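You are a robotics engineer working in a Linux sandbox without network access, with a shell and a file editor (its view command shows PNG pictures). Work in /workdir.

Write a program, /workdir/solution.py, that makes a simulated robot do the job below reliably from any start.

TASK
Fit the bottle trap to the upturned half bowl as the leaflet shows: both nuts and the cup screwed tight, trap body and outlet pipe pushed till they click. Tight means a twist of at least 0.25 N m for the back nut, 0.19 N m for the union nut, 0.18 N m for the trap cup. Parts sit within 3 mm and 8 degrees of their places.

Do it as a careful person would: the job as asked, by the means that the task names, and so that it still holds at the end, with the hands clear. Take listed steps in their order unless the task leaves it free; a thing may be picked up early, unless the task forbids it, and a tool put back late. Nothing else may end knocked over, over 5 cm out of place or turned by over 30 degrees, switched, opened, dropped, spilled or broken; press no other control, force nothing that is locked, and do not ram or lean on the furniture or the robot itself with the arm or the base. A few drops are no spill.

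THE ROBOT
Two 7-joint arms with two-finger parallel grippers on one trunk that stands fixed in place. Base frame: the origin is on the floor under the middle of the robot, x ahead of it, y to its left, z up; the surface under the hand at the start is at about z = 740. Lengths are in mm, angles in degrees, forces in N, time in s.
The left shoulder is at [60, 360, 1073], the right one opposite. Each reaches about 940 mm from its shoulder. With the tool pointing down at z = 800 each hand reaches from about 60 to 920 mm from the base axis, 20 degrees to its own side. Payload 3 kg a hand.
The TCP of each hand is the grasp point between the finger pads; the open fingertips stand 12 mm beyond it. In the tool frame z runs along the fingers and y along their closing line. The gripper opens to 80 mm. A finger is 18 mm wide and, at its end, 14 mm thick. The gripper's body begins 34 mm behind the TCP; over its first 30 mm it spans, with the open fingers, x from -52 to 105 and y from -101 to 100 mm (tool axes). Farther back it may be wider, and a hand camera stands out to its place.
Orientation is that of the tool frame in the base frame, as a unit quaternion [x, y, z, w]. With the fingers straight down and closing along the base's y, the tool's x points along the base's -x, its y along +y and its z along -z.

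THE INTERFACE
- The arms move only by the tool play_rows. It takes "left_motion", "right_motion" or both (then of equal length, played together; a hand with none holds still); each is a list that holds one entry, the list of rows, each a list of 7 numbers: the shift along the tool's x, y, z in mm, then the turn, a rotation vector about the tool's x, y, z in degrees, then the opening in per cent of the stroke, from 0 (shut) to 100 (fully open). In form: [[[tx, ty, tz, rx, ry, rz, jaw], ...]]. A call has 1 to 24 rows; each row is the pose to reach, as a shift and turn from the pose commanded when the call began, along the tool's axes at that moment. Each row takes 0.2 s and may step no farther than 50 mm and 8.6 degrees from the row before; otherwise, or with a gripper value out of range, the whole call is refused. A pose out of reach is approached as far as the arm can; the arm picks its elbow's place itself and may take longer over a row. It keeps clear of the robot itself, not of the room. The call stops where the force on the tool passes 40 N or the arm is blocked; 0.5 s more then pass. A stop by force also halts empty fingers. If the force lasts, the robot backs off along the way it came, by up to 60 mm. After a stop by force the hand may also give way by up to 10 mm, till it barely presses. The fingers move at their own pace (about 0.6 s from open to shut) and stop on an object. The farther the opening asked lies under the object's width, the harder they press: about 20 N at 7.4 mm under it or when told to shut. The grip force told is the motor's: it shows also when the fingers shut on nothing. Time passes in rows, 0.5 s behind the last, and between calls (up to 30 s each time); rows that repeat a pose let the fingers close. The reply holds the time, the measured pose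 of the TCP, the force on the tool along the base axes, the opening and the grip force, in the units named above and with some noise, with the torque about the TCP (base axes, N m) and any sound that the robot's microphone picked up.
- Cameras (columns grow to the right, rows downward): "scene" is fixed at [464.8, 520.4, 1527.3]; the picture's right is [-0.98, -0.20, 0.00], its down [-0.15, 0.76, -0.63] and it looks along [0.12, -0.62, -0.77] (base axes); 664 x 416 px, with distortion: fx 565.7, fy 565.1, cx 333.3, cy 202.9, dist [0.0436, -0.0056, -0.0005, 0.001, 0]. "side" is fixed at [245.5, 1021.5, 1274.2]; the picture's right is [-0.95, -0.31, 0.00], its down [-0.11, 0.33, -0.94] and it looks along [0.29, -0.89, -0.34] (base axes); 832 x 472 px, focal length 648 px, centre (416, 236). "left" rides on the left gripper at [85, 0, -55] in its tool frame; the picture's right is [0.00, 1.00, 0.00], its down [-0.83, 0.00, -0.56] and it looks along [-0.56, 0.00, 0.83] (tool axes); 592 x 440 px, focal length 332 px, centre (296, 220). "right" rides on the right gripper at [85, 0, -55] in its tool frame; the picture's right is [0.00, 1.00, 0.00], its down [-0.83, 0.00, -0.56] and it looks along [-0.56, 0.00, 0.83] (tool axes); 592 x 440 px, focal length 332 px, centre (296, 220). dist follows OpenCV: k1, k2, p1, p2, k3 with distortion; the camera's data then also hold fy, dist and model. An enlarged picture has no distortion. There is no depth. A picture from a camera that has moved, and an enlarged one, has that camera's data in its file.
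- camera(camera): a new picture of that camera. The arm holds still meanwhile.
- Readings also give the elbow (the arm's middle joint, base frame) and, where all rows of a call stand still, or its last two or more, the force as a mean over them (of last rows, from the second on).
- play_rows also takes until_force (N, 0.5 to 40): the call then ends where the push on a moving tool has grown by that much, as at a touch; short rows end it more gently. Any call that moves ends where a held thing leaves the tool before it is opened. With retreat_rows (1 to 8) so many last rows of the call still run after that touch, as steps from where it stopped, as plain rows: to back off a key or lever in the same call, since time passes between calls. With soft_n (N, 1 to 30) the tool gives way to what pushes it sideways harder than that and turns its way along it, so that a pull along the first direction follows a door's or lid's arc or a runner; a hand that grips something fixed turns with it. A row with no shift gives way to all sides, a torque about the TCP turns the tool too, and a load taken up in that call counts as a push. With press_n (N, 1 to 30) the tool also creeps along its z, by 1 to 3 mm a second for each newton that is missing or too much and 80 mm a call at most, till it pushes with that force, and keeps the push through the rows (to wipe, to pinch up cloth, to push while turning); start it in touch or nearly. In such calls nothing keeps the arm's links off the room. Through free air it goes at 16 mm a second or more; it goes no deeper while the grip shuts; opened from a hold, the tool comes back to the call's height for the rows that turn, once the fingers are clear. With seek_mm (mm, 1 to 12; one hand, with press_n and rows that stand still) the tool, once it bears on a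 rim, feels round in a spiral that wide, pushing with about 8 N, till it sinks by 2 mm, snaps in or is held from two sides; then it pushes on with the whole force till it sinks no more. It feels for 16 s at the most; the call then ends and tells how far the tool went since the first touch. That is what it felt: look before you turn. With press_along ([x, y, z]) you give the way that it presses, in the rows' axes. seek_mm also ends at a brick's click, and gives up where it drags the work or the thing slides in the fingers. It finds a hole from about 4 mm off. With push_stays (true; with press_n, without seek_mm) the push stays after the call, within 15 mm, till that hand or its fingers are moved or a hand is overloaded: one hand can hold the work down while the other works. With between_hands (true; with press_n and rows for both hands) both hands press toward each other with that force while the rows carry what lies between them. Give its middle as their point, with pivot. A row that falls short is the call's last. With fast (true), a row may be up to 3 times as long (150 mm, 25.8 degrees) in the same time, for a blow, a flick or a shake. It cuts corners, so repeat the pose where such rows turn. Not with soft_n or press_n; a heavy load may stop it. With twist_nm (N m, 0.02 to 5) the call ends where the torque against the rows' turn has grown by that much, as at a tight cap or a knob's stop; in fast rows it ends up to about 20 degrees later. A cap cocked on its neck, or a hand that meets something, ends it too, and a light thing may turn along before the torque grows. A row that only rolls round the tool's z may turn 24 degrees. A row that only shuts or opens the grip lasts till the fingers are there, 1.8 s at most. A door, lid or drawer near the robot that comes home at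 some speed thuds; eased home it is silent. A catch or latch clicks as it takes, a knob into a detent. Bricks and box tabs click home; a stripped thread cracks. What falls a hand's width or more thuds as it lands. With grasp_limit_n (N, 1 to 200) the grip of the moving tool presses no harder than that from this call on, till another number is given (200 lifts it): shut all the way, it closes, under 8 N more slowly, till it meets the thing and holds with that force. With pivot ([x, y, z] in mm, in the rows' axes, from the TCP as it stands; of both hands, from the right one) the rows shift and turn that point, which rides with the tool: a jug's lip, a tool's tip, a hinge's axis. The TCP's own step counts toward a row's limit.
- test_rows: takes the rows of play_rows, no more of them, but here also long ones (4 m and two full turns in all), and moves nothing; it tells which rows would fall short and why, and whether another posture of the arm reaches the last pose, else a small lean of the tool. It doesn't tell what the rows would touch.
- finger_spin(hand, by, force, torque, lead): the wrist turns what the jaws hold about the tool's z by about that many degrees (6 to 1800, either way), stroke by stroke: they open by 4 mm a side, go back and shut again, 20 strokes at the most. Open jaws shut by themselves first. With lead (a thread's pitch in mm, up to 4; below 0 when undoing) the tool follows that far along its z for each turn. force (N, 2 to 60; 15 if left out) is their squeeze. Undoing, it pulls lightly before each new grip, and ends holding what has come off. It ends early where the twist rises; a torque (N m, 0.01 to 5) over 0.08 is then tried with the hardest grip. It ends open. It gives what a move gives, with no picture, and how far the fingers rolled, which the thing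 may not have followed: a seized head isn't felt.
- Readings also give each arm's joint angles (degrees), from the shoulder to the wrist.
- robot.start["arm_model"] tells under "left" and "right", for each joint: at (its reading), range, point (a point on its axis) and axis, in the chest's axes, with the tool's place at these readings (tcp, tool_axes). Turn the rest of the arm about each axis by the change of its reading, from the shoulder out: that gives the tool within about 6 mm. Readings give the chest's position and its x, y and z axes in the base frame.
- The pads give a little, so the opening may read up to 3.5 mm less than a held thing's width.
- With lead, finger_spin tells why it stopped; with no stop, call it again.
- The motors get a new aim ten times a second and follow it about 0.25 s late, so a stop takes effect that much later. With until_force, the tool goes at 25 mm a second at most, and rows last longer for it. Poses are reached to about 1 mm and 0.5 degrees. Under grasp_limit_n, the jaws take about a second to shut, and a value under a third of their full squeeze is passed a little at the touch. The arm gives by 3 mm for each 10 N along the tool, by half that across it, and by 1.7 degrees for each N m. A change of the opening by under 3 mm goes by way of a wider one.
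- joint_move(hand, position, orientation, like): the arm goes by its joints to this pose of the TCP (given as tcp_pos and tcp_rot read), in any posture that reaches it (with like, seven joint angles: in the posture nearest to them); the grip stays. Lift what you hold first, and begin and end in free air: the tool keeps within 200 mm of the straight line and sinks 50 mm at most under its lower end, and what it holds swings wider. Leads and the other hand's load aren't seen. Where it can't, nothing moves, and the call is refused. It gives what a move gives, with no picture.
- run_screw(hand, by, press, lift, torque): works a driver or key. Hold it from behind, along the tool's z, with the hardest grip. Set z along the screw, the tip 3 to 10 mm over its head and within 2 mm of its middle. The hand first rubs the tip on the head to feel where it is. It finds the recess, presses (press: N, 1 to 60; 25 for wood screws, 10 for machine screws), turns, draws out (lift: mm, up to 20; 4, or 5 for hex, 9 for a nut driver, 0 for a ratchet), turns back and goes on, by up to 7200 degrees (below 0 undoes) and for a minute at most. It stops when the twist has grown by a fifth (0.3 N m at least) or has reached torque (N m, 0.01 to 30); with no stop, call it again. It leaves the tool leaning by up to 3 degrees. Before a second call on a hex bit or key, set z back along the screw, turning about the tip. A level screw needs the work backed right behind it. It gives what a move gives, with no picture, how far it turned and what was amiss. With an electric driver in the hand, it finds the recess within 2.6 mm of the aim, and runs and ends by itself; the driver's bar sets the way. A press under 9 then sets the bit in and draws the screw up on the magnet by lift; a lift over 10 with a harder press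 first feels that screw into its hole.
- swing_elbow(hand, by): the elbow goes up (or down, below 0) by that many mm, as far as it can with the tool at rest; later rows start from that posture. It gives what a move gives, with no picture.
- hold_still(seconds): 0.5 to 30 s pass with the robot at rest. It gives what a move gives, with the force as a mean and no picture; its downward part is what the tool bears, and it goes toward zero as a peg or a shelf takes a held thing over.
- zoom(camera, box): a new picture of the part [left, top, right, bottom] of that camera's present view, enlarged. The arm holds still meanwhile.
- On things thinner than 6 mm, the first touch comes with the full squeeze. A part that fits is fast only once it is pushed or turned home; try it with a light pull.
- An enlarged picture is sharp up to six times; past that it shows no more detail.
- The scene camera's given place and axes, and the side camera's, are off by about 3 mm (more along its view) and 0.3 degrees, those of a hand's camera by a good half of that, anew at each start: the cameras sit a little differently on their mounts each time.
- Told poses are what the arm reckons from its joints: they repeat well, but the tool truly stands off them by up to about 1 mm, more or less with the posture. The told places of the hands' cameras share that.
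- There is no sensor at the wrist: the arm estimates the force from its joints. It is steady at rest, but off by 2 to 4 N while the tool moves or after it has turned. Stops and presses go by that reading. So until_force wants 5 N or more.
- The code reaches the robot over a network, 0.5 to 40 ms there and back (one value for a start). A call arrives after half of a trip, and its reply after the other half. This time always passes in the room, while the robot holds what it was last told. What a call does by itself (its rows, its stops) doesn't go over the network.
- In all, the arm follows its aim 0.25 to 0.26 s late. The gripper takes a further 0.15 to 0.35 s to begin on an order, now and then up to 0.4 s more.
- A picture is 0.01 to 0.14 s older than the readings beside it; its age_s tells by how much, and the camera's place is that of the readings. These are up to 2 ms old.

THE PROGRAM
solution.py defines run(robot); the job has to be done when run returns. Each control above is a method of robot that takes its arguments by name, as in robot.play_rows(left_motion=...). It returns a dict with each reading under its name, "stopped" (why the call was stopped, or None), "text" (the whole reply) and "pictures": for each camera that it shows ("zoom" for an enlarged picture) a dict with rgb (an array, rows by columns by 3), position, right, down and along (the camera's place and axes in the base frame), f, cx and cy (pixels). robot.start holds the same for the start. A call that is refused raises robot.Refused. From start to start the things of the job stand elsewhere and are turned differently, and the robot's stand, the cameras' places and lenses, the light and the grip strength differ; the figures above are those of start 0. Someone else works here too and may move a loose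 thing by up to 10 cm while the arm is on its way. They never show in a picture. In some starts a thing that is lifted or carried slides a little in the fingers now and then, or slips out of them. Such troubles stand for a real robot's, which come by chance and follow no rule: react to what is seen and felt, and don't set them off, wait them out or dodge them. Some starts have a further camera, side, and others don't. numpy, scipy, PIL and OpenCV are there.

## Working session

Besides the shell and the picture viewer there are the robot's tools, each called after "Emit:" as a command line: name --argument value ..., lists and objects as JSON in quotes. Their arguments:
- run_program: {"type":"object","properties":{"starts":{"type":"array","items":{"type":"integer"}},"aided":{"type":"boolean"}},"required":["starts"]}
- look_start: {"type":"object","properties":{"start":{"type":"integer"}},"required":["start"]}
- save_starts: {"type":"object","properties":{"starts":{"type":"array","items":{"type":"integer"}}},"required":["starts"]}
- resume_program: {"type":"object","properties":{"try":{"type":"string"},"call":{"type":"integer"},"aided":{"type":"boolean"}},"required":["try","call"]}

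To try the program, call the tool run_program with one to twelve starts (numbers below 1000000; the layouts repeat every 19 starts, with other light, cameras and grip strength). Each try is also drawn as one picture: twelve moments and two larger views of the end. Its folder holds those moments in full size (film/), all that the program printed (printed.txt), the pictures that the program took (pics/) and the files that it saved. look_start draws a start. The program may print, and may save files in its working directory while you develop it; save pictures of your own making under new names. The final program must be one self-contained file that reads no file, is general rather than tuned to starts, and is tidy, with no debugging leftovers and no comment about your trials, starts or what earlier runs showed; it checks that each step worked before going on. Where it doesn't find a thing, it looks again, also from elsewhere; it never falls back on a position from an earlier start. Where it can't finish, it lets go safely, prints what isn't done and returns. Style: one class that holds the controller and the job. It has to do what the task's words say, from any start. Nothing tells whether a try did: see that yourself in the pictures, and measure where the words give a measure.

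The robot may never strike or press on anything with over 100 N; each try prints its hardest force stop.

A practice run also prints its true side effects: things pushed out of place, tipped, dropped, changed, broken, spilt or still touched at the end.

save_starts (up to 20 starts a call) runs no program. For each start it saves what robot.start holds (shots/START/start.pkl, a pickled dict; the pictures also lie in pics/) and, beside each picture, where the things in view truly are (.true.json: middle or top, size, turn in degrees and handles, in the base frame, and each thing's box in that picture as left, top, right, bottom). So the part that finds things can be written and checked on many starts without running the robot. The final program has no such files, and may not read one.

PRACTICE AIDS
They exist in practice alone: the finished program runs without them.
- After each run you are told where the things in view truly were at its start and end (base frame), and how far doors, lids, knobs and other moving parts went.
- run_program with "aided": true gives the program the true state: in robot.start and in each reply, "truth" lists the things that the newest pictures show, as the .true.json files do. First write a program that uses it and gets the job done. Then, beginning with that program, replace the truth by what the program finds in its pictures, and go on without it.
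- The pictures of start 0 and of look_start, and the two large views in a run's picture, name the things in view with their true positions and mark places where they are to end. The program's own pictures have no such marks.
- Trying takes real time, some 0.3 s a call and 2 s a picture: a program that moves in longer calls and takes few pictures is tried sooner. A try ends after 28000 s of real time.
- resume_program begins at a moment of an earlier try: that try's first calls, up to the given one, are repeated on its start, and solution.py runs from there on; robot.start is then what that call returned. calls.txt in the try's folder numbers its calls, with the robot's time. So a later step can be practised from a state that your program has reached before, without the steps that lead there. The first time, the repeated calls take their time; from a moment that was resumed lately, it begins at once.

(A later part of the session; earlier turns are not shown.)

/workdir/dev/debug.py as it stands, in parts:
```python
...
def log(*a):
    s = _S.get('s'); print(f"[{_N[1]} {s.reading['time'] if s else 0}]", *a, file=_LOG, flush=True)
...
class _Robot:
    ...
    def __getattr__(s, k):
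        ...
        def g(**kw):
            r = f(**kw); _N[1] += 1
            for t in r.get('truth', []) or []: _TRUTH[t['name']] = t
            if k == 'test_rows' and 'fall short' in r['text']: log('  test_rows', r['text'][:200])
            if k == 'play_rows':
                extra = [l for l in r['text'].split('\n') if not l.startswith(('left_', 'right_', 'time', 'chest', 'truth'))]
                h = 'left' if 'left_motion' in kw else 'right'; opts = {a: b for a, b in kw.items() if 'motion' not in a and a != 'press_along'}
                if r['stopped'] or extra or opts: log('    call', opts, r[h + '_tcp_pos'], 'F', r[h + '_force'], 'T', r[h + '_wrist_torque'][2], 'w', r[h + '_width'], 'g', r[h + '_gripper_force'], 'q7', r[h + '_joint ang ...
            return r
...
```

Emit:
run_program --starts '[0]' --aided true

```text
start 0: the program ran to its end; ended at 831 s after 549 calls; force stops 0; side effects: none; picture: runs/027_start0/film.png
truly, at the start (base frame, mm): upturned half bowl middle [602.0, -73.0, 793.0], turned -88.0 degrees; rubber washer middle [631.0, 103.0, 751.0], turned -98.0 degrees; fibre washer middle [720.0, 91.0, 750.0], turned -98.0 degrees; flanged seal middle [521.0, 73.0, 748.0], turned -90.0 degrees; flanged tailpiece middle [801.0, -96.0, 771.0], turned 15.0 degrees; dip tube middle [421.0, -309.0, 774.0], turned -123.0 degrees; cup seal middle [809.0, 79.0, 751.0], turned -98.0 degrees; back nut middle [530.0, 151.0, 747.0], turned -100.0 degrees; union nut middle [806.0, -232.0, 751.0], turned -10.0 degrees; trap body middle [616.0, -279.0, 777.0], turned -85.0 degrees; trap cup middle [523.0, -264.0, 764.0], turned -5.0 degrees; outlet pipe middle [426.0, -233.0, 777.0], turned -80.0 degrees; sump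 seal middle [555.0, -405.0, 751.0], turned -90.0 degrees; flat screen middle [695.0, -405.0, 750.0], turned -90.0 degrees; seal rest middle [555.0, -405.0, 744.0], turned -90.0 degrees; blue filter cartridge middle [595.0, 262.0, 782.0], turned -90.0 degrees
truly, at the end (base frame, mm): upturned half bowl middle [602.0, -74.0, 793.0], turned -108.0 degrees; rubber washer middle [603.0, -74.0, 812.0], turned -118.0 degrees; fibre washer middle [602.0, -74.0, 816.0], turned -119.0 degrees; flanged seal middle [603.0, -73.0, 845.0], turned -91.0 degrees; flanged tailpiece middle [781.0, 7.0, 761.0], turned 8.0 degrees; dip tube middle [421.0, -309.0, 774.0], turned -123.0 degrees; cup seal middle [811.0, 79.0, 751.0], turned -98.0 degrees; back nut middle [602.0, -74.0, 825.0], turned -132.0 degrees; union nut middle [806.0, -232.0, 751.0], turned -10.0 degrees; trap body middle [616.0, -279.0, 777.0], turned -85.0 degrees; trap cup middle [523.0, -264.0, 764.0], turned -5.0 degrees; outlet pipe middle [426.0, -233.0, 777.0], turned -80.0 degrees; fine filter middle [457.0, -405.0, 769.0], turned -90.0 degrees; spray arm middle [460.0, -605.0, 750.0], turned -90.0 degrees; blue nozzle middle [537.0, -515.0, 747.0], turned -90.0 degrees; pressure gauge middle [570.0, 495.0, 763.0], turned -90.0 degrees
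the tailpiece slipped out of the fingers; looking for it
Stopped: the tailpiece was not found. Not done: tailpiece, union nut, trap body, cup seal, dip tube, trap cup, outlet pipe.
done 4 time 831.0
```

```bash
cd /workdir && grep -v "    call {'press_n': 8" runs/027_start0/log.txt | cut -c1-230 | head -150
```

```text
[1 0.0]     call {} [329.7, -520.4, 1100.3] F [0.7, 0.4, 0.6] T -0.12 w 80.1 g 0.1 q7 -19.2  ["right joints allow a turn about the tool's z of: [210.0, -240.0]"]
[2 3.6]     call {} [380.1, 49.8, 999.3] F [1.9, 0.2, -1.1] T 0.08 w 80.1 g 0.0 q7 33.1  ["left joints allow a turn about the tool's z of: [240.0, -80.0]"]
[4 6.1]     call {} [479.7, 50.6, 999.8] F [1.5, -0.9, -1.3] T -0.02 w 80.1 g 0.0 q7 30.5  ["left joints allow a turn about the tool's z of: [240.0, -90.0]"]
[6 7.9]     call {} [580.3, 49.5, 1001.2] F [0.8, -0.8, -0.9] T 0.06 w 80.1 g 0.0 q7 27.8  ["left joints allow a turn about the tool's z of: [270.0, -90.0]"]
[8 9.7]     call {} [679.9, 50.9, 999.5] F [1.0, -1.6, -0.6] T -0.06 w 80.1 g 0.0 q7 25.9  ["left joints allow a turn about the tool's z of: [250.0, -100.0]"]
[10 11.5]     call {} [764.8, 49.1, 1028.4] F [1.6, 0.4, -1.0] T 0.0 w 80.1 g 0.0 q7 26.0  ["left joints allow a turn about the tool's z of: [250.0, -100.0]"]
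[12 13.0]     call {} [765.7, 229.7, 1028.2] F [1.8, -0.3, 0.5] T -0.03 w 80.1 g 0.0 q7 11.6  ["left joints allow a turn about the tool's z of: [240.0, -120.0]"]
[14 15.4]     call {} [680.0, 230.2, 1000.0] F [0.1, 0.2, -0.7] T -0.1 w 80.1 g 0.1 q7 11.1  ["left joints allow a turn about the tool's z of: [230.0, -110.0]"]
[16 17.2]     call {} [579.8, 230.9, 999.7] F [1.6, -0.4, 0.5] T -0.04 w 80.1 g 0.0 q7 11.4  ["left joints allow a turn about the tool's z of: [220.0, -110.0]"]
[18 19.0]     call {} [479.8, 229.4, 999.6] F [1.8, -0.3, 0.0] T 0.02 w 80.1 g 0.0 q7 13.2  ["left joints allow a turn about the tool's z of: [220.0, -100.0]"]
[20 20.8]     call {} [380.5, 230.5, 999.5] F [2.0, -0.3, -0.9] T -0.03 w 80.1 g 0.1 q7 14.6  ["left joints allow a turn about the tool's z of: [280.0, -110.0]"]
[22 22.6]     call {} [330.2, 520.5, 1100.0] F [1.1, -0.8, 0.2] T -0.04 w 80.1 g 0.1 q7 -16.7  ["left joints allow a turn about the tool's z of: [240.0, -210.0]"]
[23 27.2]     call {} [379.5, -150.0, 999.7] F [-1.7, 1.4, -0.7] T -0.06 w 80.1 g 0.0 q7 21.1  ["right joints allow a turn about the tool's z of: [100.0, -240.0]"]
[25 30.7]     call {} [480.2, -150.4, 999.8] F [-1.2, 1.0, -1.8] T -0.04 w 80.1 g 0.0 q7 20.7  ["right joints allow a turn about the tool's z of: [90.0, -230.0]"]
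[27 32.5]     call {} [580.6, -150.1, 1000.0] F [-0.4, 0.6, 0.2] T -0.08 w 80.1 g 0.1 q7 20.5  ["right joints allow a turn about the tool's z of: [100.0, -270.0]"]
[29 34.3]     call {} [678.8, -149.7, 999.9] F [-0.2, 0.5, -1.5] T -0.05 w 80.1 g 0.0 q7 19.8  ["right joints allow a turn about the tool's z of: [110.0, -250.0]"]
[31 36.1]     call {} [765.4, -149.8, 1027.6] F [-1.0, 1.0, -1.9] T -0.07 w 80.1 g 0.1 q7 20.9  ["right joints allow a turn about the tool's z of: [110.0, -240.0]"]
[33 37.9]     call {} [765.9, -350.1, 1027.1] F [-1.7, 1.5, 1.2] T 0.0 w 80.1 g 0.0 q7 2.6  ["right joints allow a turn about the tool's z of: [120.0, -230.0]"]
[35 40.3]     call {} [680.7, -350.2, 1000.0] F [-0.1, 0.3, 0.1] T -0.21 w 80.1 g 0.0 q7 2.6  ["right joints allow a turn about the tool's z of: [120.0, -240.0]"]
[37 42.1]     call {} [579.3, -349.9, 1000.2] F [-2.7, 0.1, 2.1] T -0.17 w 80.1 g 0.2 q7 1.7  ["right joints allow a turn about the tool's z of: [120.0, -210.0]"]
[39 43.9]     call {} [480.0, -350.2, 999.7] F [2.2, -1.8, 1.1] T -0.09 w 80.1 g 0.1 q7 0.0  ["right joints allow a turn about the tool's z of: [120.0, -210.0]"]
[41 45.7]     call {} [379.6, -350.3, 1000.1] F [-0.6, 0.4, -0.3] T -0.13 w 80.1 g 0.0 q7 -1.4  ["right joints allow a turn about the tool's z of: [170.0, -270.0]"]
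[43 47.5]     call {} [604.2, -75.6, 890.9] F [-1.3, -0.1, -1.0] T -0.01 w 80.1 g 0.1 q7 91.5  ["right joints allow a turn about the tool's z of: [30.0, -330.0]"]
[44 52.2]   fit1 calibrate [603.27 -73.26 811.02] axis [0. 0.] yaw -85.2 score 0.84 seen 1.00
[45 52.2]     call {} [574.7, -71.8, 951.9] F [0.0, 1.5, 1.4] T -0.13 w 80.1 g 0.1 q7 43.0  ["right joints allow a turn about the tool's z of: [80.0, -280.0]"]
[46 54.7]   fit2 calibrate [602.69 -72.1  811.1 ] axis [-0.  0.] yaw -85.2 score 0.85 seen 1.00
[47 54.7]     call {} [636.2, -45.2, 890.7] F [0.9, 1.3, 0.2] T -0.08 w 80.1 g 0.0 q7 -0.1  ["right joints allow a turn about the tool's z of: [160.0, -230.0]"]
[48 57.2]   fit3 calibrate [601.4  -71.97 811.28] axis [0. 0.] yaw -85.2 score 0.78 seen 1.00
[49 57.2]     call {} [597.3, -45.8, 950.8] F [2.7, 0.6, 1.5] T -0.2 w 80.1 g 0.0 q7 -57.2  ["right joints allow a turn about the tool's z of: [190.0, -170.0]"]
[50 60.1]   fit4 calibrate [600.67 -72.68 811.26] axis [0. 0.] yaw -85.2 score 0.83 seen 1.00
[51 60.1]     call {} [617.0, -82.9, 891.2] F [5.2, 2.1, 0.1] T -0.15 w 80.1 g 0.1 q7 -103.5  ["right joints allow a turn about the tool's z of: [280.0, -120.0]"]
[52 62.6]   fit5 calibrate [601.16 -73.82 811.64] axis [ 0. -0.] yaw -85.2 score 0.89 seen 1.00
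[53 62.6]     call {} [562.4, -93.1, 925.6] F [5.6, 4.6, 1.8] T -0.22 w 80.1 g 0.1 q7 -148.3  ["right joints allow a turn about the tool's z of: [290.0, -70.0]"]
[54 65.2]   fit6 calibrate [602.15 -74.72 810.87] axis [-0. -0.] yaw -85.2 score 0.80 seen 1.00
[54 65.2] calibrate right [-1.2  -1.01  1.11  0.05  0.03 -0.2 ] [601.97 -73.12 810.  ]
[55 65.2]     call {} [369.4, -447.3, 1068.9] F [3.7, -1.4, 0.1] T -0.1 w 80.1 g 0.1 q7 -14.8  ["right joints allow a turn about the tool's z of: [150.0, -210.0]"]
[56 70.7]     call {} [330.2, -519.8, 1100.1] F [-0.8, 1.9, 1.7] T -0.09 w 80.1 g 0.1 q7 12.5  ["right joints allow a turn about the tool's z of: [120.0, -240.0]"]
[57 72.7]     call {} [549.7, 46.3, 935.0] F [-0.4, -1.0, -2.7] T -0.26 w 80.1 g 0.1 q7 -142.2  ["left joints allow a turn about the tool's z of: [70.0, -290.0]"]
[58 78.0]     call {} [601.9, -73.7, 891.4] F [1.1, -1.4, -2.4] T -0.18 w 80.1 g 0.1 q7 -176.4  ["left joints allow a turn about the tool's z of: [60.0, -320.0]"]
[59 80.1]   fit7 calibrate [601.35 -70.21 809.94] axis [0. 0.] yaw -85.2 score 0.84 seen 1.00
[60 80.1]     call {} [630.6, -64.5, 950.1] F [-0.2, -1.9, -3.4] T -0.42 w 80.1 g 0.1 q7 -131.8  ["left joints allow a turn about the tool's z of: [90.0, -270.0]"]
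[61 82.7]   fit8 calibrate [598.87 -71.39 810.29] axis [0. 0.] yaw -85.2 score 0.83 seen 1.00
[62 82.7]     call {} [584.0, -114.2, 891.3] F [0.3, -0.8, -2.5] T -0.25 w 80.1 g 0.1 q7 -80.1  ["left joints allow a turn about the tool's z of: [160.0, -220.0]"]
[63 85.2]   fit9 calibrate [598.23 -74.59 809.47] axis [-0. -0.] yaw -85.2 score 0.74 seen 1.00
[64 85.2]     call {} [620.0, -98.0, 950.9] F [0.4, -1.4, -2.0] T -0.08 w 80.1 g 0.0 q7 -26.9  ["left joints allow a turn about the tool's z of: [200.0, -160.0]"]
[65 88.1]   fit10 calibrate [600.89 -77.26 809.57] axis [ 0. -0.] yaw -85.2 score 0.72 seen 1.00
[66 88.1]     call {} [587.1, -71.6, 891.1] F [0.5, -0.6, 0.7] T -0.14 w 80.1 g 0.1 q7 17.3  ["left joints allow a turn about the tool's z of: [270.0, -110.0]"]
[67 90.6]   fit11 calibrate [603.55 -76.32 810.06] axis [0. 0.] yaw -85.2 score 0.84 seen 1.00
[68 90.6]     call {} [633.6, -40.8, 926.1] F [1.1, -0.9, 0.8] T -0.06 w 80.1 g 0.1 q7 60.9  ["left joints allow a turn about the tool's z of: [290.0, -60.0]"]
[69 93.1]   fit12 calibrate [605.28 -73.24 809.1 ] axis [0. 0.] yaw -85.2 score 0.64 seen 1.00
[69 93.1] calibrate left [ 2.41 -1.39 -1.76  0.16  0.11 -0.01] [601.6  -73.49 810.  ]
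[69 93.1]   found back nut [529.34 151.07 740.  ] 0.0 | back nut: [530.0, 151.0] z[740.0, 754.0] yaw -100.0 tilt 0
[69 93.1]   found union nut [ 806.18 -231.63  740.  ] -0.0 | union nut: [806.0, -232.0] z[740.0, 761.0] yaw -10.0 tilt 0
[69 93.1]   found trap cup [ 523.   -264.18  740.  ] 0.0 | trap cup: [523.0, -264.0] z[740.0, 787.0] yaw -5.0 tilt 0
[69 93.1]   found trap body [ 614.2  -254.72  740.  ] -85.2 | trap body: [616.0, -279.0] z[740.0, 815.0] yaw -85.0 tilt 0
[69 93.1]   found fibre washer [718.72  90.89 749.  ] 173.7 | fibre washer: [720.0, 91.0] z[749.0, 752.0] yaw -98.0 tilt 0
[69 93.1]   found flanged seal [519.9  72.8 740. ] 0.0 | flanged seal: [521.0, 73.0] z[740.0, 757.0] yaw -90.0 tilt 0
[69 93.1]   found dip tube [ 420.93 -308.18  740.  ] 0.0 | dip tube: [421.0, -309.0] z[740.0, 808.0] yaw -123.0 tilt 0
[69 93.1]   found tailpiece [799.71 -95.65 740.  ] 0.0 | tailpiece: [801.0, -96.0] z[740.0, 802.0] yaw 15.0 tilt 0
[69 93.1]   found cup seal [808.36  78.88 749.  ] 173.1 | cup seal: [809.0, 79.0] z[749.0, 752.0] yaw -98.0 tilt 0
[69 93.1]   found rubber washer [630.09 102.96 749.  ] 171.7 | rubber washer: [631.0, 103.0] z[749.0, 754.0] yaw -98.0 tilt 0
[69 93.1]   found outlet pipe [ 425.9  -232.68  740.  ] 0.0 | outlet pipe: [426.0, -233.0] z[740.0, 815.0] yaw -80.0 tilt 0
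[69 93.1]   bowl [601.6  -73.49 810.  ] -85.19146844023811 waste: [602.0, -73.0] z[740.0, 846.0] yaw -88.0 tilt 0 missing []
[69 93.1] grasps rubber washer 156 ((0.58 left 261.67 0) (8.58 left 261.67 10))
[71 93.1]     call {} [629.1, 102.8, 854.9] F [0.6, -1.5, -2.3] T -0.22 w 72.0 g 0.1 q7 -87.1  ["left joints allow a turn about the tool's z of: [170.0, -230.0]"]
[72 128.5]     call {} [630.0, 103.3, 854.7] F [0.5, -2.0, -3.0] T -0.24 w 72.0 g 0.1 q7 -87.1  ["left joints allow a turn about the tool's z of: [170.0, -230.0]"]
[73 129.2]   fit13 pick [630.42 103.34 748.6 ] axis [-0. -0.] yaw 171.7 score 0.72 seen 1.00
[74 129.2]     call {} [630.5, 103.0, 772.5] F [0.1, -1.7, -2.2] T -0.25 w 72.0 g 0.0 q7 -90.1  ["left joints allow a turn about the tool's z of: [170.0, -230.0]"]
[75 130.7]     call {} [630.4, 103.0, 772.6] F [-0.1, -1.2, -2.0] T -0.17 w 72.0 g 0.0 q7 -90.4  ["left joints allow a turn about the tool's z of: [170.0, -230.0]"]
[76 131.8]     call {} [630.2, 103.5, 771.6] F [0.3, -1.7, -1.2] T -0.24 w 72.0 g 0.0 q7 -89.5  ["left joints allow a turn about the tool's z of: [170.0, -230.0]"]
[77 132.9]     call {} [630.2, 103.5, 771.6] F [0.3, -1.9, -1.2] T -0.28 w 72.0 g 0.0 q7 -89.5  ["left joints allow a turn about the tool's z of: [170.0, -230.0]"]
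[78 134.0]     call {'until_force': 7} [630.2, 103.1, 758.9] F [-0.2, 1.0, -0.6] T -0.04 w 72.0 g 0.0 q7 -90.5  ["left joints allow a turn about the tool's z of: [170.0, -230.0]"]
[78 135.3] lower ([630.42 103.34 758.5 ] 261.67 0) -> 0.40
[79 135.3]     call {} [630.5, 103.2, 759.0] F [-0.1, 0.8, -1.1] T 0.05 w 59.1 g 19.8 q7 -90.7  ["left joints allow a turn about the tool's z of: [170.0, -230.0]"]
[80 136.9]     call {} [630.0, 103.1, 788.6] F [1.3, -0.1, -1.7] T 0.04 w 59.1 g 20.1 q7 -89.6  ["left joints allow a turn about the tool's z of: [170.0, -230.0]"]
[80 138.0] pick rubber washer left ([630.  103.1 788.6] -98.60 0.16) held [ 0.1 -0.  10. ] 59.1 rubber washer: [630.0, 103.0] z[779.0, 784.0] yaw -98.0 tilt 0
[81 138.0]     call {} [596.4, -117.6, 876.3] F [-1.1, 0.6, -1.0] T 0.08 w 59.1 g 19.7 q7 -66.5  ["left joints allow a turn about the tool's z of: [170.0, -200.0]"]
[82 141.9]   fit14 measure_held [ 596.42 -117.72  866.3 ] axis [-0.06  0.67] yaw 171.8 score 0.56 seen 0.88
[82 141.9]   fit15 measure_held [ 596.49 -117.4   867.57] axis [-0.07  0.11] yaw 171.8 score 0.64 seen 0.87
[82 141.9]   fit16 measure_held [ 595.94 -120.82  861.74] axis [-0.67 -3.28] yaw 171.8 score 0.48 seen 0.91
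[82 141.9]   fit17 measure_held [ 596.26 -118.35  866.27] axis [1.07 1.49] yaw 171.8 score 0.54 seen 0.88
[82 141.9] held [0.25 0.05 8.73] [-0.  0. -1.]
[83 141.9]   fit18 measure_stack [601.95 -73.25 809.88] axis [-0. -0.] yaw -85.2 score 0.73 seen 1.00
[83 141.9]   fit19 aim [601.95 -73.25 809.88] axis [-0. -0.] yaw -85.2 score 0.74 seen 1.00
[83 141.9] aim (rubber washer) -> ([601.86 -73.47 818.73] -98.51 -0.14 36.00)
[84 141.9]     call {} [601.3, -74.2, 874.9] F [-0.2, 0.5, -1.4] T 0.03 w 59.1 g 20.1 q7 -70.5  ["left joints allow a turn about the tool's z of: [170.0, -210.0]"]
[85 143.8]     call {} [602.2, -72.7, 857.3] F [0.1, 1.4, -0.6] T 0.06 w 59.1 g 20.3 q7 -71.4  ["left joints allow a turn about the tool's z of: [170.0, -210.0]"]
[86 144.9]     call {} [602.3, -73.8, 857.4] F [-1.1, 1.1, -0.8] T 0.07 w 59.1 g 19.6 q7 -71.1  ["left joints allow a turn about the tool's z of: [170.0, -210.0]"]
[87 146.1]     call {} [601.2, -74.1, 857.5] F [0.0, 1.0, -1.3] T 0.02 w 59.1 g 19.9 q7 -71.0  ["left joints allow a turn about the tool's z of: [170.0, -210.0]"]
[88 147.2]     call {} [602.0, -72.7, 857.2] F [0.0, -0.2, -1.3] T 0.12 w 59.1 g 19.7 q7 -71.0  ["left joints allow a turn about the tool's z of: [170.0, -210.0]"]
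[89 148.3]     call {'until_force': 7} [602.0, -73.8, 850.2] F [-0.3, -0.4, 0.8] T -0.04 w 59.1 g 19.8 q7 -71.2  ["left joints allow a turn about the tool's z of: [170.0, -210.0]"]
[89 150.1] lower ([601.86 -73.47 850.73] -98.51 -0.14 1.50) -> -0.53
[90 150.1]     call {'until_force': 7} [602.1, -73.6, 823.0] F [0.1, 0.5, -1.4] T -0.03 w 59.1 g 20.0 q7 -71.5  ["left joints allow a turn about the tool's z of: [170.0, -210.0]"]
[90 152.2] lower ([601.86 -73.47 823.23] -98.51 -0.14 4) -> -0.23
[90 152.2] insert (rubber washer) -> True
[91 152.2]     call {} [602.1, -73.6, 823.0] F [0.0, 0.3, -1.5] T 0.03 w 70.3 g 0.1 q7 -71.5  ["left joints allow a turn about the tool's z of: [170.0, -210.0]"]
[92 153.5]     call {} [601.2, -73.5, 876.1] F [-0.8, 1.8, -1.7] T -0.04 w 70.3 g 0.1 q7 -71.3  ["left joints allow a turn about the tool's z of: [170.0, -210.0]"]
[93 154.6]     call {} [602.1, -78.4, 901.3] F [-0.1, 1.5, -1.8] T -0.06 w 70.3 g 0.0 q7 -65.7  ["left joints allow a turn about the tool's z of: [180.0, -200.0]"]
[94 156.2]   fit20 measure_stack [602.05 -73.63 809.82] axis [-0.  0.] yaw -85.2 score 0.69 seen 1.00
[94 156.2]   fit21 height_over_seat [602.06 -73.85 809.14] axis [-0. -0.] yaw -85.2 score 0.71 seen 1.00
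[94 156.2] over seat rubber washer -0.86 bowl [602.05 -73.63 810.  ] rubber washer: [602.0, -73.0] z[810.0, 815.0] yaw -98.0 tilt 0 | waste: [602.0, -73.0] z[740.0, 846.0] yaw -88.0 tilt 0
[94 156.2] DONE rubber washer cpu 59
[94 156.2] grasps fibre washer 87 ((19.78 left 203.73 -10) (19.82 left 23.73 10))
[96 156.2]     call {} [719.6, 92.5, 855.3] F [0.3, 1.2, -1.6] T 0.04 w 72.2 g 0.0 q7 -144.2  ["left joints allow a turn about the tool's z of: [90.0, -280.0]"]
[97 160.3]   fit22 pick [720.96  90.5  748.76] axis [-0. -0.] yaw 173.7 score 0.75 seen 1.00
[98 160.3]     call {} [722.8, 91.0, 770.1] F [-0.5, 1.2, -1.9] T -0.02 w 72.2 g 0.0 q7 -145.7  ["left joints allow a turn about the tool's z of: [80.0, -280.0]"]
[99 161.9]     call {} [722.7, 91.1, 770.0] F [-0.2, 0.9, -2.2] T -0.01 w 72.2 g 0.1 q7 -145.3  ["left joints allow a turn about the tool's z of: [80.0, -280.0]"]
[100 163.0]     call {} [722.0, 90.8, 770.2] F [1.0, 2.2, -2.1] T 0.05 w 72.2 g 0.0 q7 -145.9  ["left joints allow a turn about the tool's z of: [80.0, -280.0]"]
[101 164.2]     call {} [722.5, 92.1, 770.0] F [0.1, 1.5, -2.4] T -0.01 w 72.2 g 0.0 q7 -146.0  ["left joints allow a turn about the tool's z of: [80.0, -280.0]"]
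[102 165.3]     call {'until_force': 7} [722.4, 90.6, 758.1] F [-0.4, -0.8, 1.1] T -0.09 w 72.2 g 0.1 q7 -145.6  ["left joints allow a turn about the tool's z of: [80.0, -280.0]"]
[102 166.6] lower ([722.43  91.14 758.38] 203.73 -10) -> -0.28
[103 166.6]     call {} [722.5, 90.6, 758.2] F [-0.3, -0.6, 0.9] T -0.06 w 58.5 g 20.5 q7 -145.6  ["left joints allow a turn about the tool's z of: [80.0, -280.0]"]
[104 168.6]     call {} [722.4, 90.6, 788.1] F [0.1, -0.5, 0.3] T 0.0 w 58.5 g 20.1 q7 -145.5  ["left joints allow a turn about the tool's z of: [80.0, -280.0]"]
[104 169.7] pick fibre washer left ([722.4  90.6 788.1] -156.35 -10.35) held [ 0.21 -0.    9.31] 58.5 fibre washer: [721.0, 90.0] z[779.0, 783.0] yaw -98.0 tilt 1
[105 169.7]     call {} [562.4, -91.1, 875.0] F [-0.5, -0.1, 1.9] T -0.1 w 58.5 g 19.8 q7 -126.5  ["left joints allow a turn about the tool's z of: [120.0, -260.0]"]
[106 173.7]   fit23 measure_held [561.26 -91.57 866.62] axis [0.38 0.38] yaw 173.9 score 0.62 seen 0.86
[106 173.7] held [ 0.25 -0.01  8.47] [-0.17 -0.01 -0.99]
[107 173.7]   fit24 measure_stack [602.08 -73.54 810.19] axis [-0.  0.] yaw -85.2 score 0.70 seen 1.00
[107 173.7]   fit25 aim [601.93 -73.53 810.13] axis [0. 0.] yaw -85.2 score 0.65 seen 1.00
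[107 173.7] aim (fibre washer) -> ([603.   -73.07 823.39] -156.26 -9.56 31.00)
[108 173.7]     call {} [602.8, -72.3, 874.1] F [0.2, 0.0, 1.6] T 0.07 w 58.5 g 19.5 q7 -128.8  ["left joints allow a turn about the tool's z of: [110.0, -260.0]"]
[109 175.3]     call {} [602.9, -73.7, 857.0] F [-0.4, -1.2, -0.4] T 0.09 w 58.5 g 20.6 q7 -128.9  ["left joints allow a turn about the tool's z of: [110.0, -260.0]"]
[110 176.4]     call {} [602.8, -73.6, 857.1] F [-1.0, -1.1, -0.3] T 0.16 w 58.5 g 19.6 q7 -129.3  ["left joints allow a turn about the tool's z of: [110.0, -270.0]"]
[111 177.6]     call {} [602.8, -72.8, 856.8] F [-1.0, -1.9, -0.2] T -0.12 w 58.5 g 20.2 q7 -129.0  ["left joints allow a turn about the tool's z of: [110.0, -260.0]"]
[112 178.7]     call {} [603.7, -72.5, 856.8] F [-1.1, -1.7, 0.8] T -0.12 w 58.5 g 20.1 q7 -129.0  ["left joints allow a turn about the tool's z of: [110.0, -260.0]"]
[113 179.8]     call {'until_force': 7} [603.2, -73.4, 850.5] F [1.8, 1.3, -0.4] T -0.01 w 58.5 g 19.6 q7 -129.2  ["left joints allow a turn about the tool's z of: [110.0, -270.0]"]
[113 181.5] lower ([603.   -73.07 850.39] -156.26 -9.56 1.50) -> 0.11
[114 181.5]     call {'until_force': 7} [602.5, -73.4, 828.1] F [-0.3, 0.3, 1.1] T 0.05 w 58.2 g 19.4 q7 -129.2  ["left joints allow a turn about the tool's z of: [110.0, -270.0]"]
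[114 183.4] lower ([603.   -73.07 827.89] -156.26 -9.56 4) -> 0.21
[114 183.4] insert (fibre washer) -> True
[115 183.4]     call {} [602.7, -73.1, 827.8] F [-1.4, -0.5, 0.1] T 0.06 w 69.2 g 0.0 q7 -128.9  ["left joints allow a turn about the tool's z of: [110.0, -270.0]"]
[116 184.8]     call {} [602.7, -73.1, 875.1] F [-1.2, 0.5, -0.9] T 0.15 w 69.2 g 0.0 q7 -128.5  ["left joints allow a turn about the tool's z of: [110.0, -260.0]"]
[117 185.9]     call {} [597.9, -75.6, 902.0] F [0.1, 0.1, 0.7] T 0.04 w 69.2 g 0.0 q7 -120.8  ["left joints allow a turn about the tool's z of: [120.0, -260.0]"]
[118 187.6]   fit26 measure_stack [602.03 -73.71 810.09] axis [-0.  0.] yaw -85.2 score 0.72 seen 1.00
[118 187.6]   fit27 height_over_seat [602.3  -73.71 808.61] axis [0. 0.] yaw -85.2 score 0.65 seen 1.00
[118 187.6] over seat fibre washer -1.39 bowl [602.03 -73.71 810.  ] fibre washer: [602.0, -73.0] z[815.0, 818.0] yaw -99.0 tilt 0 | waste: [602.0, -73.0] z[740.0, 846.0] yaw -88.0 tilt 0
[118 187.6] DONE fibre washer cpu 61
[118 187.6] grasps back nut 349 ((0.02 left -70.00 0) (0.42 left -90.00 0))
[120 187.6]     call {} [528.5, 151.1, 855.6] F [0.5, -0.2, 2.2] T 0.15 w 69.2 g 0.0 q7 -59.5  ["left joints allow a turn about the tool's z of: [160.0, -200.0]"]
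[121 194.0]   fit28 pick [529.53 151.28 740.21] axis [0. 0.] yaw 0.0 score 0.87 seen 1.00
[122 194.0]     call {} [529.8, 150.7, 771.7] F [-1.0, -0.3, 1.3] T 0.09 w 69.2 g 0.1 q7 -68.5  ["left joints allow a turn about the tool's z of: [210.0, -210.0]"]
[123 195.5]     call {} [529.7, 150.7, 771.7] F [-1.0, -0.2, 1.5] T 0.14 w 69.2 g 0.1 q7 -68.5  ["left joints allow a turn about the tool's z of: [210.0, -210.0]"]
[124 196.6]     call {} [529.6, 151.7, 772.8] F [0.6, 0.7, 1.4] T 0.12 w 69.2 g 0.0 q7 -68.1  ["left joints allow a turn about the tool's z of: [200.0, -210.0]"]
[125 197.7]     call {} [529.4, 151.6, 771.7] F [0.6, 0.9, 1.4] T 0.01 w 69.2 g 0.1 q7 -68.6  ["left joints allow a turn about the tool's z of: [210.0, -210.0]"]
[126 198.8]     call {'until_force': 7} [529.7, 151.5, 755.4] F [-2.0, -0.2, 0.0] T 0.09 w 69.2 g 0.2 q7 -69.9  ["left joints allow a turn about the tool's z of: [210.0, -210.0]"]
[126 200.4] lower ([529.53 151.28 755.5 ] -70.00 0) -> -0.10
[127 200.4]     call {} [529.1, 151.4, 755.6] F [-0.8, -0.6, -0.3] T 0.15 w 57.4 g 20.0 q7 -69.8  ["left joints allow a turn about the tool's z of: [210.0, -210.0]"]
[128 202.4]     call {} [528.9, 151.2, 784.9] F [-0.9, -0.6, -1.1] T 0.34 w 57.4 g 19.8 q7 -67.1  ["left joints allow a turn about the tool's z of: [200.0, -210.0]"]
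[128 203.5] pick back nut left ([528.9 151.2 784.9] -70.05 -0.09) held [-0.24  0.   15.6 ] 57.4 back nut: [530.0, 151.0] z[769.0, 784.0] yaw -101.0 tilt 1
[129 203.5]     call {} [617.3, -115.5, 881.5] F [-1.8, -0.3, 0.2] T 0.12 w 57.4 g 19.6 q7 -40.6  ["left joints allow a turn about the tool's z of: [190.0, -170.0]"]
```

```bash
cd /workdir && sed -i "s/if not l.startswith(('left_', 'right_', 'time', 'chest', 'truth'))\]/if not l.startswith(('left_', 'right_', 'time', 'chest', 'truth')) and 'joints allow' not in l]/" dev/debug.py
cat > dev/lg.sh <<'E'
#!/bin/bash
# lg.sh run pattern
sed -e 's/ *\["[a-z]* joints allow[^"]*"\]//' -e 's/  */ /g' -e 's/ | waste: / |W /' -e 's/ z\[740.0, 846.0\]//' -e 's/\.0\([], ]\)/\1/g' runs/$1*/log.txt | grep -E "$2" | cut -c1-${3:-200}
E
chmod +x dev/lg.sh; dev/lg.sh 027 . | sed -n '150,$p' | grep -E "stroke|insert|over seat|held|heard|!!|pick |search|screw|DONE" | grep -v measure_held | cut -c1-190; dev/lg.sh 027 . 260| grep -B6 -m1 '!!'
```

```text
[130 207.2] held [-1.07 0.04 15.54] [ 0. 0. -1.]
[138 216.7] insert (back nut) -> True
[142 220.9] over seat back nut 0.15 bowl [601.85 -73.42 810. ] back nut: [602, -73] z[827, 841] yaw -101 tilt 0 |W [602, -73] yaw -88 tilt 0
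[149 236.6] stroke (back nut -3.66 160.00) -> (159.91 -0.01) back nut: [602, -73] z[826, 840] yaw 98 tilt 0 |W [602, -73] yaw -88 tilt 0
[154 252.7] stroke (back nut -3.66 160.00) -> (159.79 0.09) back nut: [602, -73] z[825, 839] yaw -61 tilt 0 |W [602, -73] yaw -88 tilt 0
[161 268.9] stroke (back nut -3.66 160.00) -> (159.91 0.16) back nut: [602, -73] z[824, 838] yaw 139 tilt 0 |W [602, -73] yaw -88 tilt 0
[169 288.8] stroke (back nut -3.66 160.00) -> (160.13 0.12) back nut: [602, -73] z[823, 837] yaw -19 tilt 0 |W [602, -73] yaw -88 tilt 0
[174 304.9] stroke (back nut -3.66 160.00) -> (160.25 -0.06) back nut: [602, -73] z[822, 836] yaw -179 tilt 0 |W [602, -73] yaw -88 tilt 0
[180 323] stroke (back nut -3.66 160.00) -> (159.91 -0.02) back nut: [603, -73] z[821, 835] yaw 22 tilt 0 |W [603, -73] yaw -88 tilt 0
[185 338.9] stroke (back nut -3.66 160.00) -> (159.79 0.11) back nut: [603, -74] z[820, 834] yaw -137 tilt 0 |W [603, -74] yaw -88 tilt 0
[193 357.4] stroke (back nut -3.66 160.00) -> (159.91 0.00) back nut: [603, -73] z[819, 833] yaw 63 tilt 0 |W [603, -73] yaw -88 tilt 0
[198 372.2] stroke (back nut -3.66 150.41) -> (150.22 -0.04) back nut: [603, -73] z[818, 832] yaw -87 tilt 0 |W [603, -73] yaw -88 tilt 0
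[205 383.6] stroke (back nut -3.66 20.00) -> (19.66 0.28) back nut: [603, -73] z[818, 832] yaw -103 tilt 0 |W [603, -73] yaw -88 tilt 0
[213 393] stroke (back nut -3.66 20.00) -> (19.41 0.21) back nut: [603, -73] z[818, 832] yaw -109 tilt 0 |W [603, -73] yaw -89 tilt 0
[221 402.2] stroke (back nut -3.66 20.00) -> (19.19 0.13) back nut: [604, -74] z[818, 832] yaw -113 tilt 0 |W [604, -74] yaw -91 tilt 0
[228 411] stroke (back nut -3.66 20.00) -> (19.08 0.59) back nut: [605, -74] z[818, 832] yaw -117 tilt 0 |W [605, -74] yaw -93 tilt 0
[235 421.3] stroke (back nut -83.66 -12) -> (-11.47 -0.06) back nut: [602, -75] z[818, 832] yaw -116 tilt 0 |W [602, -75] yaw -93 tilt 0
[242 429.6] stroke (back nut -83.66 24) -> (23.59 0.24) back nut: [602, -75] z[818, 832] yaw -119 tilt 0 |W [602, -75] yaw -95 tilt 0
[249 438.4] stroke (back nut -83.66 -20) -> (-20.06 -0.55) back nut: [602, -76] z[818, 832] yaw -116 tilt 0 |W [602, -76] yaw -93 tilt 0
[257 449.5] stroke (back nut -3.66 20.00) -> (18.83 0.36) back nut: [603, -73] z[818, 832] yaw -117 tilt 0 |W [603, -73] yaw -94 tilt 0
[264 459.3] stroke (back nut -83.66 -12) -> (-11.63 -0.34) back nut: [602, -73] z[818, 832] yaw -116 tilt 0 |W [602, -73] yaw -93 tilt 0
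[272 470] stroke (back nut -83.66 24) -> (23.34 0.18) back nut: [603, -72] z[818, 832] yaw -118 tilt 0 |W [603, -72] yaw -95 tilt 0
[281 480.7] stroke (back nut -83.66 -20) -> (-19.90 0.04) back nut: [602, -72] z[818, 832] yaw -115 tilt 0 |W [602, -72] yaw -93 tilt 0
[290 492.4] stroke (back nut -3.66 20.00) -> (19.19 0.56) back nut: [603, -74] z[818, 832] yaw -119 tilt 0 |W [603, -74] yaw -96 tilt 0
[297 501.5] stroke (back nut -83.66 -12) -> (-11.63 -0.51) back nut: [603, -74] z[818, 832] yaw -118 tilt 0 |W [603, -74] yaw -95 tilt 0
[304 510.3] stroke (back nut -83.66 24) -> (23.59 0.21) back nut: [602, -74] z[818, 832] yaw -121 tilt 0 |W [602, -74] yaw -97 tilt 0
[312 520.8] stroke (back nut -83.66 -20) -> (-19.90 0.17) back nut: [602, -74] z[818, 832] yaw -119 tilt 0 |W [602, -74] yaw -96 tilt 0
[319 530.1] stroke (back nut -3.66 20.00) -> (18.94 0.53) back nut: [602, -73] z[818, 832] yaw -121 tilt 0 |W [602, -73] yaw -97 tilt 0
[326 539.7] stroke (back nut -83.66 -12) -> (-11.79 -0.53) back nut: [603, -74] z[818, 832] yaw -120 tilt 0 |W [603, -74] yaw -97 tilt 0
[333 548.3] stroke (back nut -83.66 24) -> (23.43 0.10) back nut: [603, -74] z[818, 832] yaw -122 tilt 0 |W [603, -74] yaw -98 tilt 0
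[340 556.8] stroke (back nut -83.66 -20) -> (-19.39 -0.15) back nut: [602, -74] z[818, 832] yaw -121 tilt 0 |W [602, -74] yaw -97 tilt 0
[347 567] stroke (back nut -3.66 20.00) -> (19.19 0.72) back nut: [602, -72] z[818, 832] yaw -122 tilt 0 |W [602, -72] yaw -98 tilt 0
[354 576.8] stroke (back nut -83.66 -12) -> (-11.63 -0.45) back nut: [602, -72] z[818, 832] yaw -122 tilt 0 |W [602, -72] yaw -98 tilt 0
[361 585.8] stroke (back nut -83.66 24) -> (23.27 0.30) back nut: [602, -73] z[818, 832] yaw -125 tilt 0 |W [602, -73] yaw -100 tilt 0
[368 595.2] stroke (back nut -83.66 -20) -> (-19.13 -0.49) back nut: [602, -73] z[818, 832] yaw -122 tilt 0 |W [602, -73] yaw -99 tilt 0
[375 604.5] stroke (back nut -3.66 20.00) -> (18.94 0.63) back nut: [602, -73] z[818, 832] yaw -123 tilt 0 |W [602, -73] yaw -100 tilt 0
[382 614.3] stroke (back nut -83.66 -12) -> (-11.89 -0.21) back nut: [602, -73] z[818, 832] yaw -122 tilt 0 |W [602, -73] yaw -99 tilt 0
[389 622.8] stroke (back nut -83.66 24) -> (23.43 0.16) back nut: [602, -71] z[818, 832] yaw -124 tilt 0 |W [602, -71] yaw -100 tilt 0
[397 633.1] stroke (back nut -83.66 -20) -> (-18.98 -0.42) back nut: [602, -72] z[818, 832] yaw -121 tilt 0 |W [602, -72] yaw -99 tilt 0
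[404 643.1] stroke (back nut -3.66 20.00) -> (19.41 0.55) back nut: [603, -74] z[818, 832] yaw -123 tilt 0 |W [603, -74] yaw -100 tilt 0
[411 652.7] stroke (back nut -83.66 -12) -> (-11.89 -0.21) back nut: [602, -74] z[818, 832] yaw -123 tilt 0 |W [602, -74] yaw -100 tilt 0
[418 661.1] stroke (back nut -83.66 24) -> (23.18 -0.01) back nut: [603, -74] z[818, 832] yaw -127 tilt 0 |W [603, -74] yaw -103 tilt 0
[426 671.2] stroke (back nut -83.66 -20) -> (-18.72 -0.31) back nut: [602, -75] z[818, 832] yaw -124 tilt 0 |W [602, -75] yaw -102 tilt 0
[433 680.5] stroke (back nut -3.66 20.00) -> (19.41 0.05) back nut: [603, -73] z[818, 832] yaw -126 tilt 0 |W [603, -73] yaw -103 tilt 0
[440 689.3] stroke (back nut -3.66 20.00) -> (20.00 0.33) back nut: [604, -74] z[818, 832] yaw -130 tilt 0 |W [604, -74] yaw -107 tilt 0
[447 698.8] stroke (back nut -83.66 -12) -> (-10.74 -0.51) back nut: [602, -74] z[818, 832] yaw -129 tilt 0 |W [602, -74] yaw -107 tilt 0
[455 708.2] stroke (back nut -83.66 24) -> (23.18 0.63) back nut: [602, -74] z[818, 832] yaw -132 tilt 0 |W [602, -74] yaw -108 tilt 0
[458 712.7] screw (back nut) -> None
[460 713.8] over seat back nut 0.07 bowl [601.99 -73.63 810. ] back nut: [602, -74] z[818, 832] yaw -132 tilt 0 |W [602, -74] yaw -108 tilt 0
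[460 713.8] DONE back nut cpu 66
[463 718.9] fit36 pick [521.36 72.9 740.15] axis [-0. -0.] yaw 0 score 0.92 seen 1.00
[470 727.9] pick flanged seal left ([521.3 73.1 788.9] -80.35 0.24) held [-0.17 -0. 19.6 ] 43.4 flanged seal: [522, 72] z[769, 786] yaw -91 tilt 0
[472 731.3] held [-1.33 0.07 19.21] [ 0.01 0. -1. ]
[480 740.8] insert (flanged seal) -> True
[484 744.6] over seat flanged seal 0.66 bowl [602.22 -73.53 810. ] flanged seal: [603, -73] z[837, 854] yaw -91 tilt 0 |W [602, -74] yaw -108 tilt 0
[484 744.6] DONE flanged seal cpu 71
[490 758.5] fit45 pick [801.06 -95.74 739.99] axis [ 0. -0.] yaw 0 score 0.87 seen 1.00
[497 767.6] pick tailpiece right ([800.8 -95.9 822.7] 170.10 9.78) held [-8.63 0. 51.69] 37.8 tailpiece: [801, -96] z[770, 832] yaw 15 tilt 0
[498 767.6] call {} [731.7, -87.4, 897.2] F [0, -0.3, 1.7] T -0.22 w 0 g 15.2 q7 -112.1 stopped in row 7 (right hand): the held thing left the tool; the commanded pose is now the measured on
[498 769.8] !! aim (tailpiece) LookupError('the tailpiece slipped out of the fingers')
[498 769.8] !! insert (tailpiece) LookupError('the tailpiece slipped out of the fingers')
[548 824.2] !! search (tailpiece) RuntimeError('the tailpiece was not found')
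[548 824.2] !! fit_part (tailpiece) RuntimeError('the tailpiece was not found')
[495 763.1] call {'until_force': 7} [800.8, -95.6, 792.4] F [0.3, -0.7, -0.1] T 0.1 w 50.1 g 0 q7 -122.4
[495 765] lower ([800.91 -95.72 791.82] 170.00 10) -> 0.58
[496 765] call {} [800.8, -95.6, 792.4] F [0.1, -0.5, -0.4] T 0.08 w 37.8 g 20.2 q7 -122.4
[497 766.5] call {} [800.8, -95.9, 822.7] F [0.6, -0.3, 1] T 0.04 w 37.8 g 19.8 q7 -122.4
[497 767.6] pick tailpiece right ([800.8 -95.9 822.7] 170.10 9.78) held [-8.63 0. 51.69] 37.8 tailpiece: [801, -96] z[770, 832] yaw 15 tilt 0
[498 767.6] call {} [731.7, -87.4, 897.2] F [0, -0.3, 1.7] T -0.22 w 0 g 15.2 q7 -112.1 stopped in row 7 (right hand): the held thing left the tool; the commanded pose is now the measured one ["right joints allow a turn about the tool's z of: [230, -90]", 'sto
[498 769.8] !! aim (tailpiece) LookupError('the tailpiece slipped out of the fingers')
```

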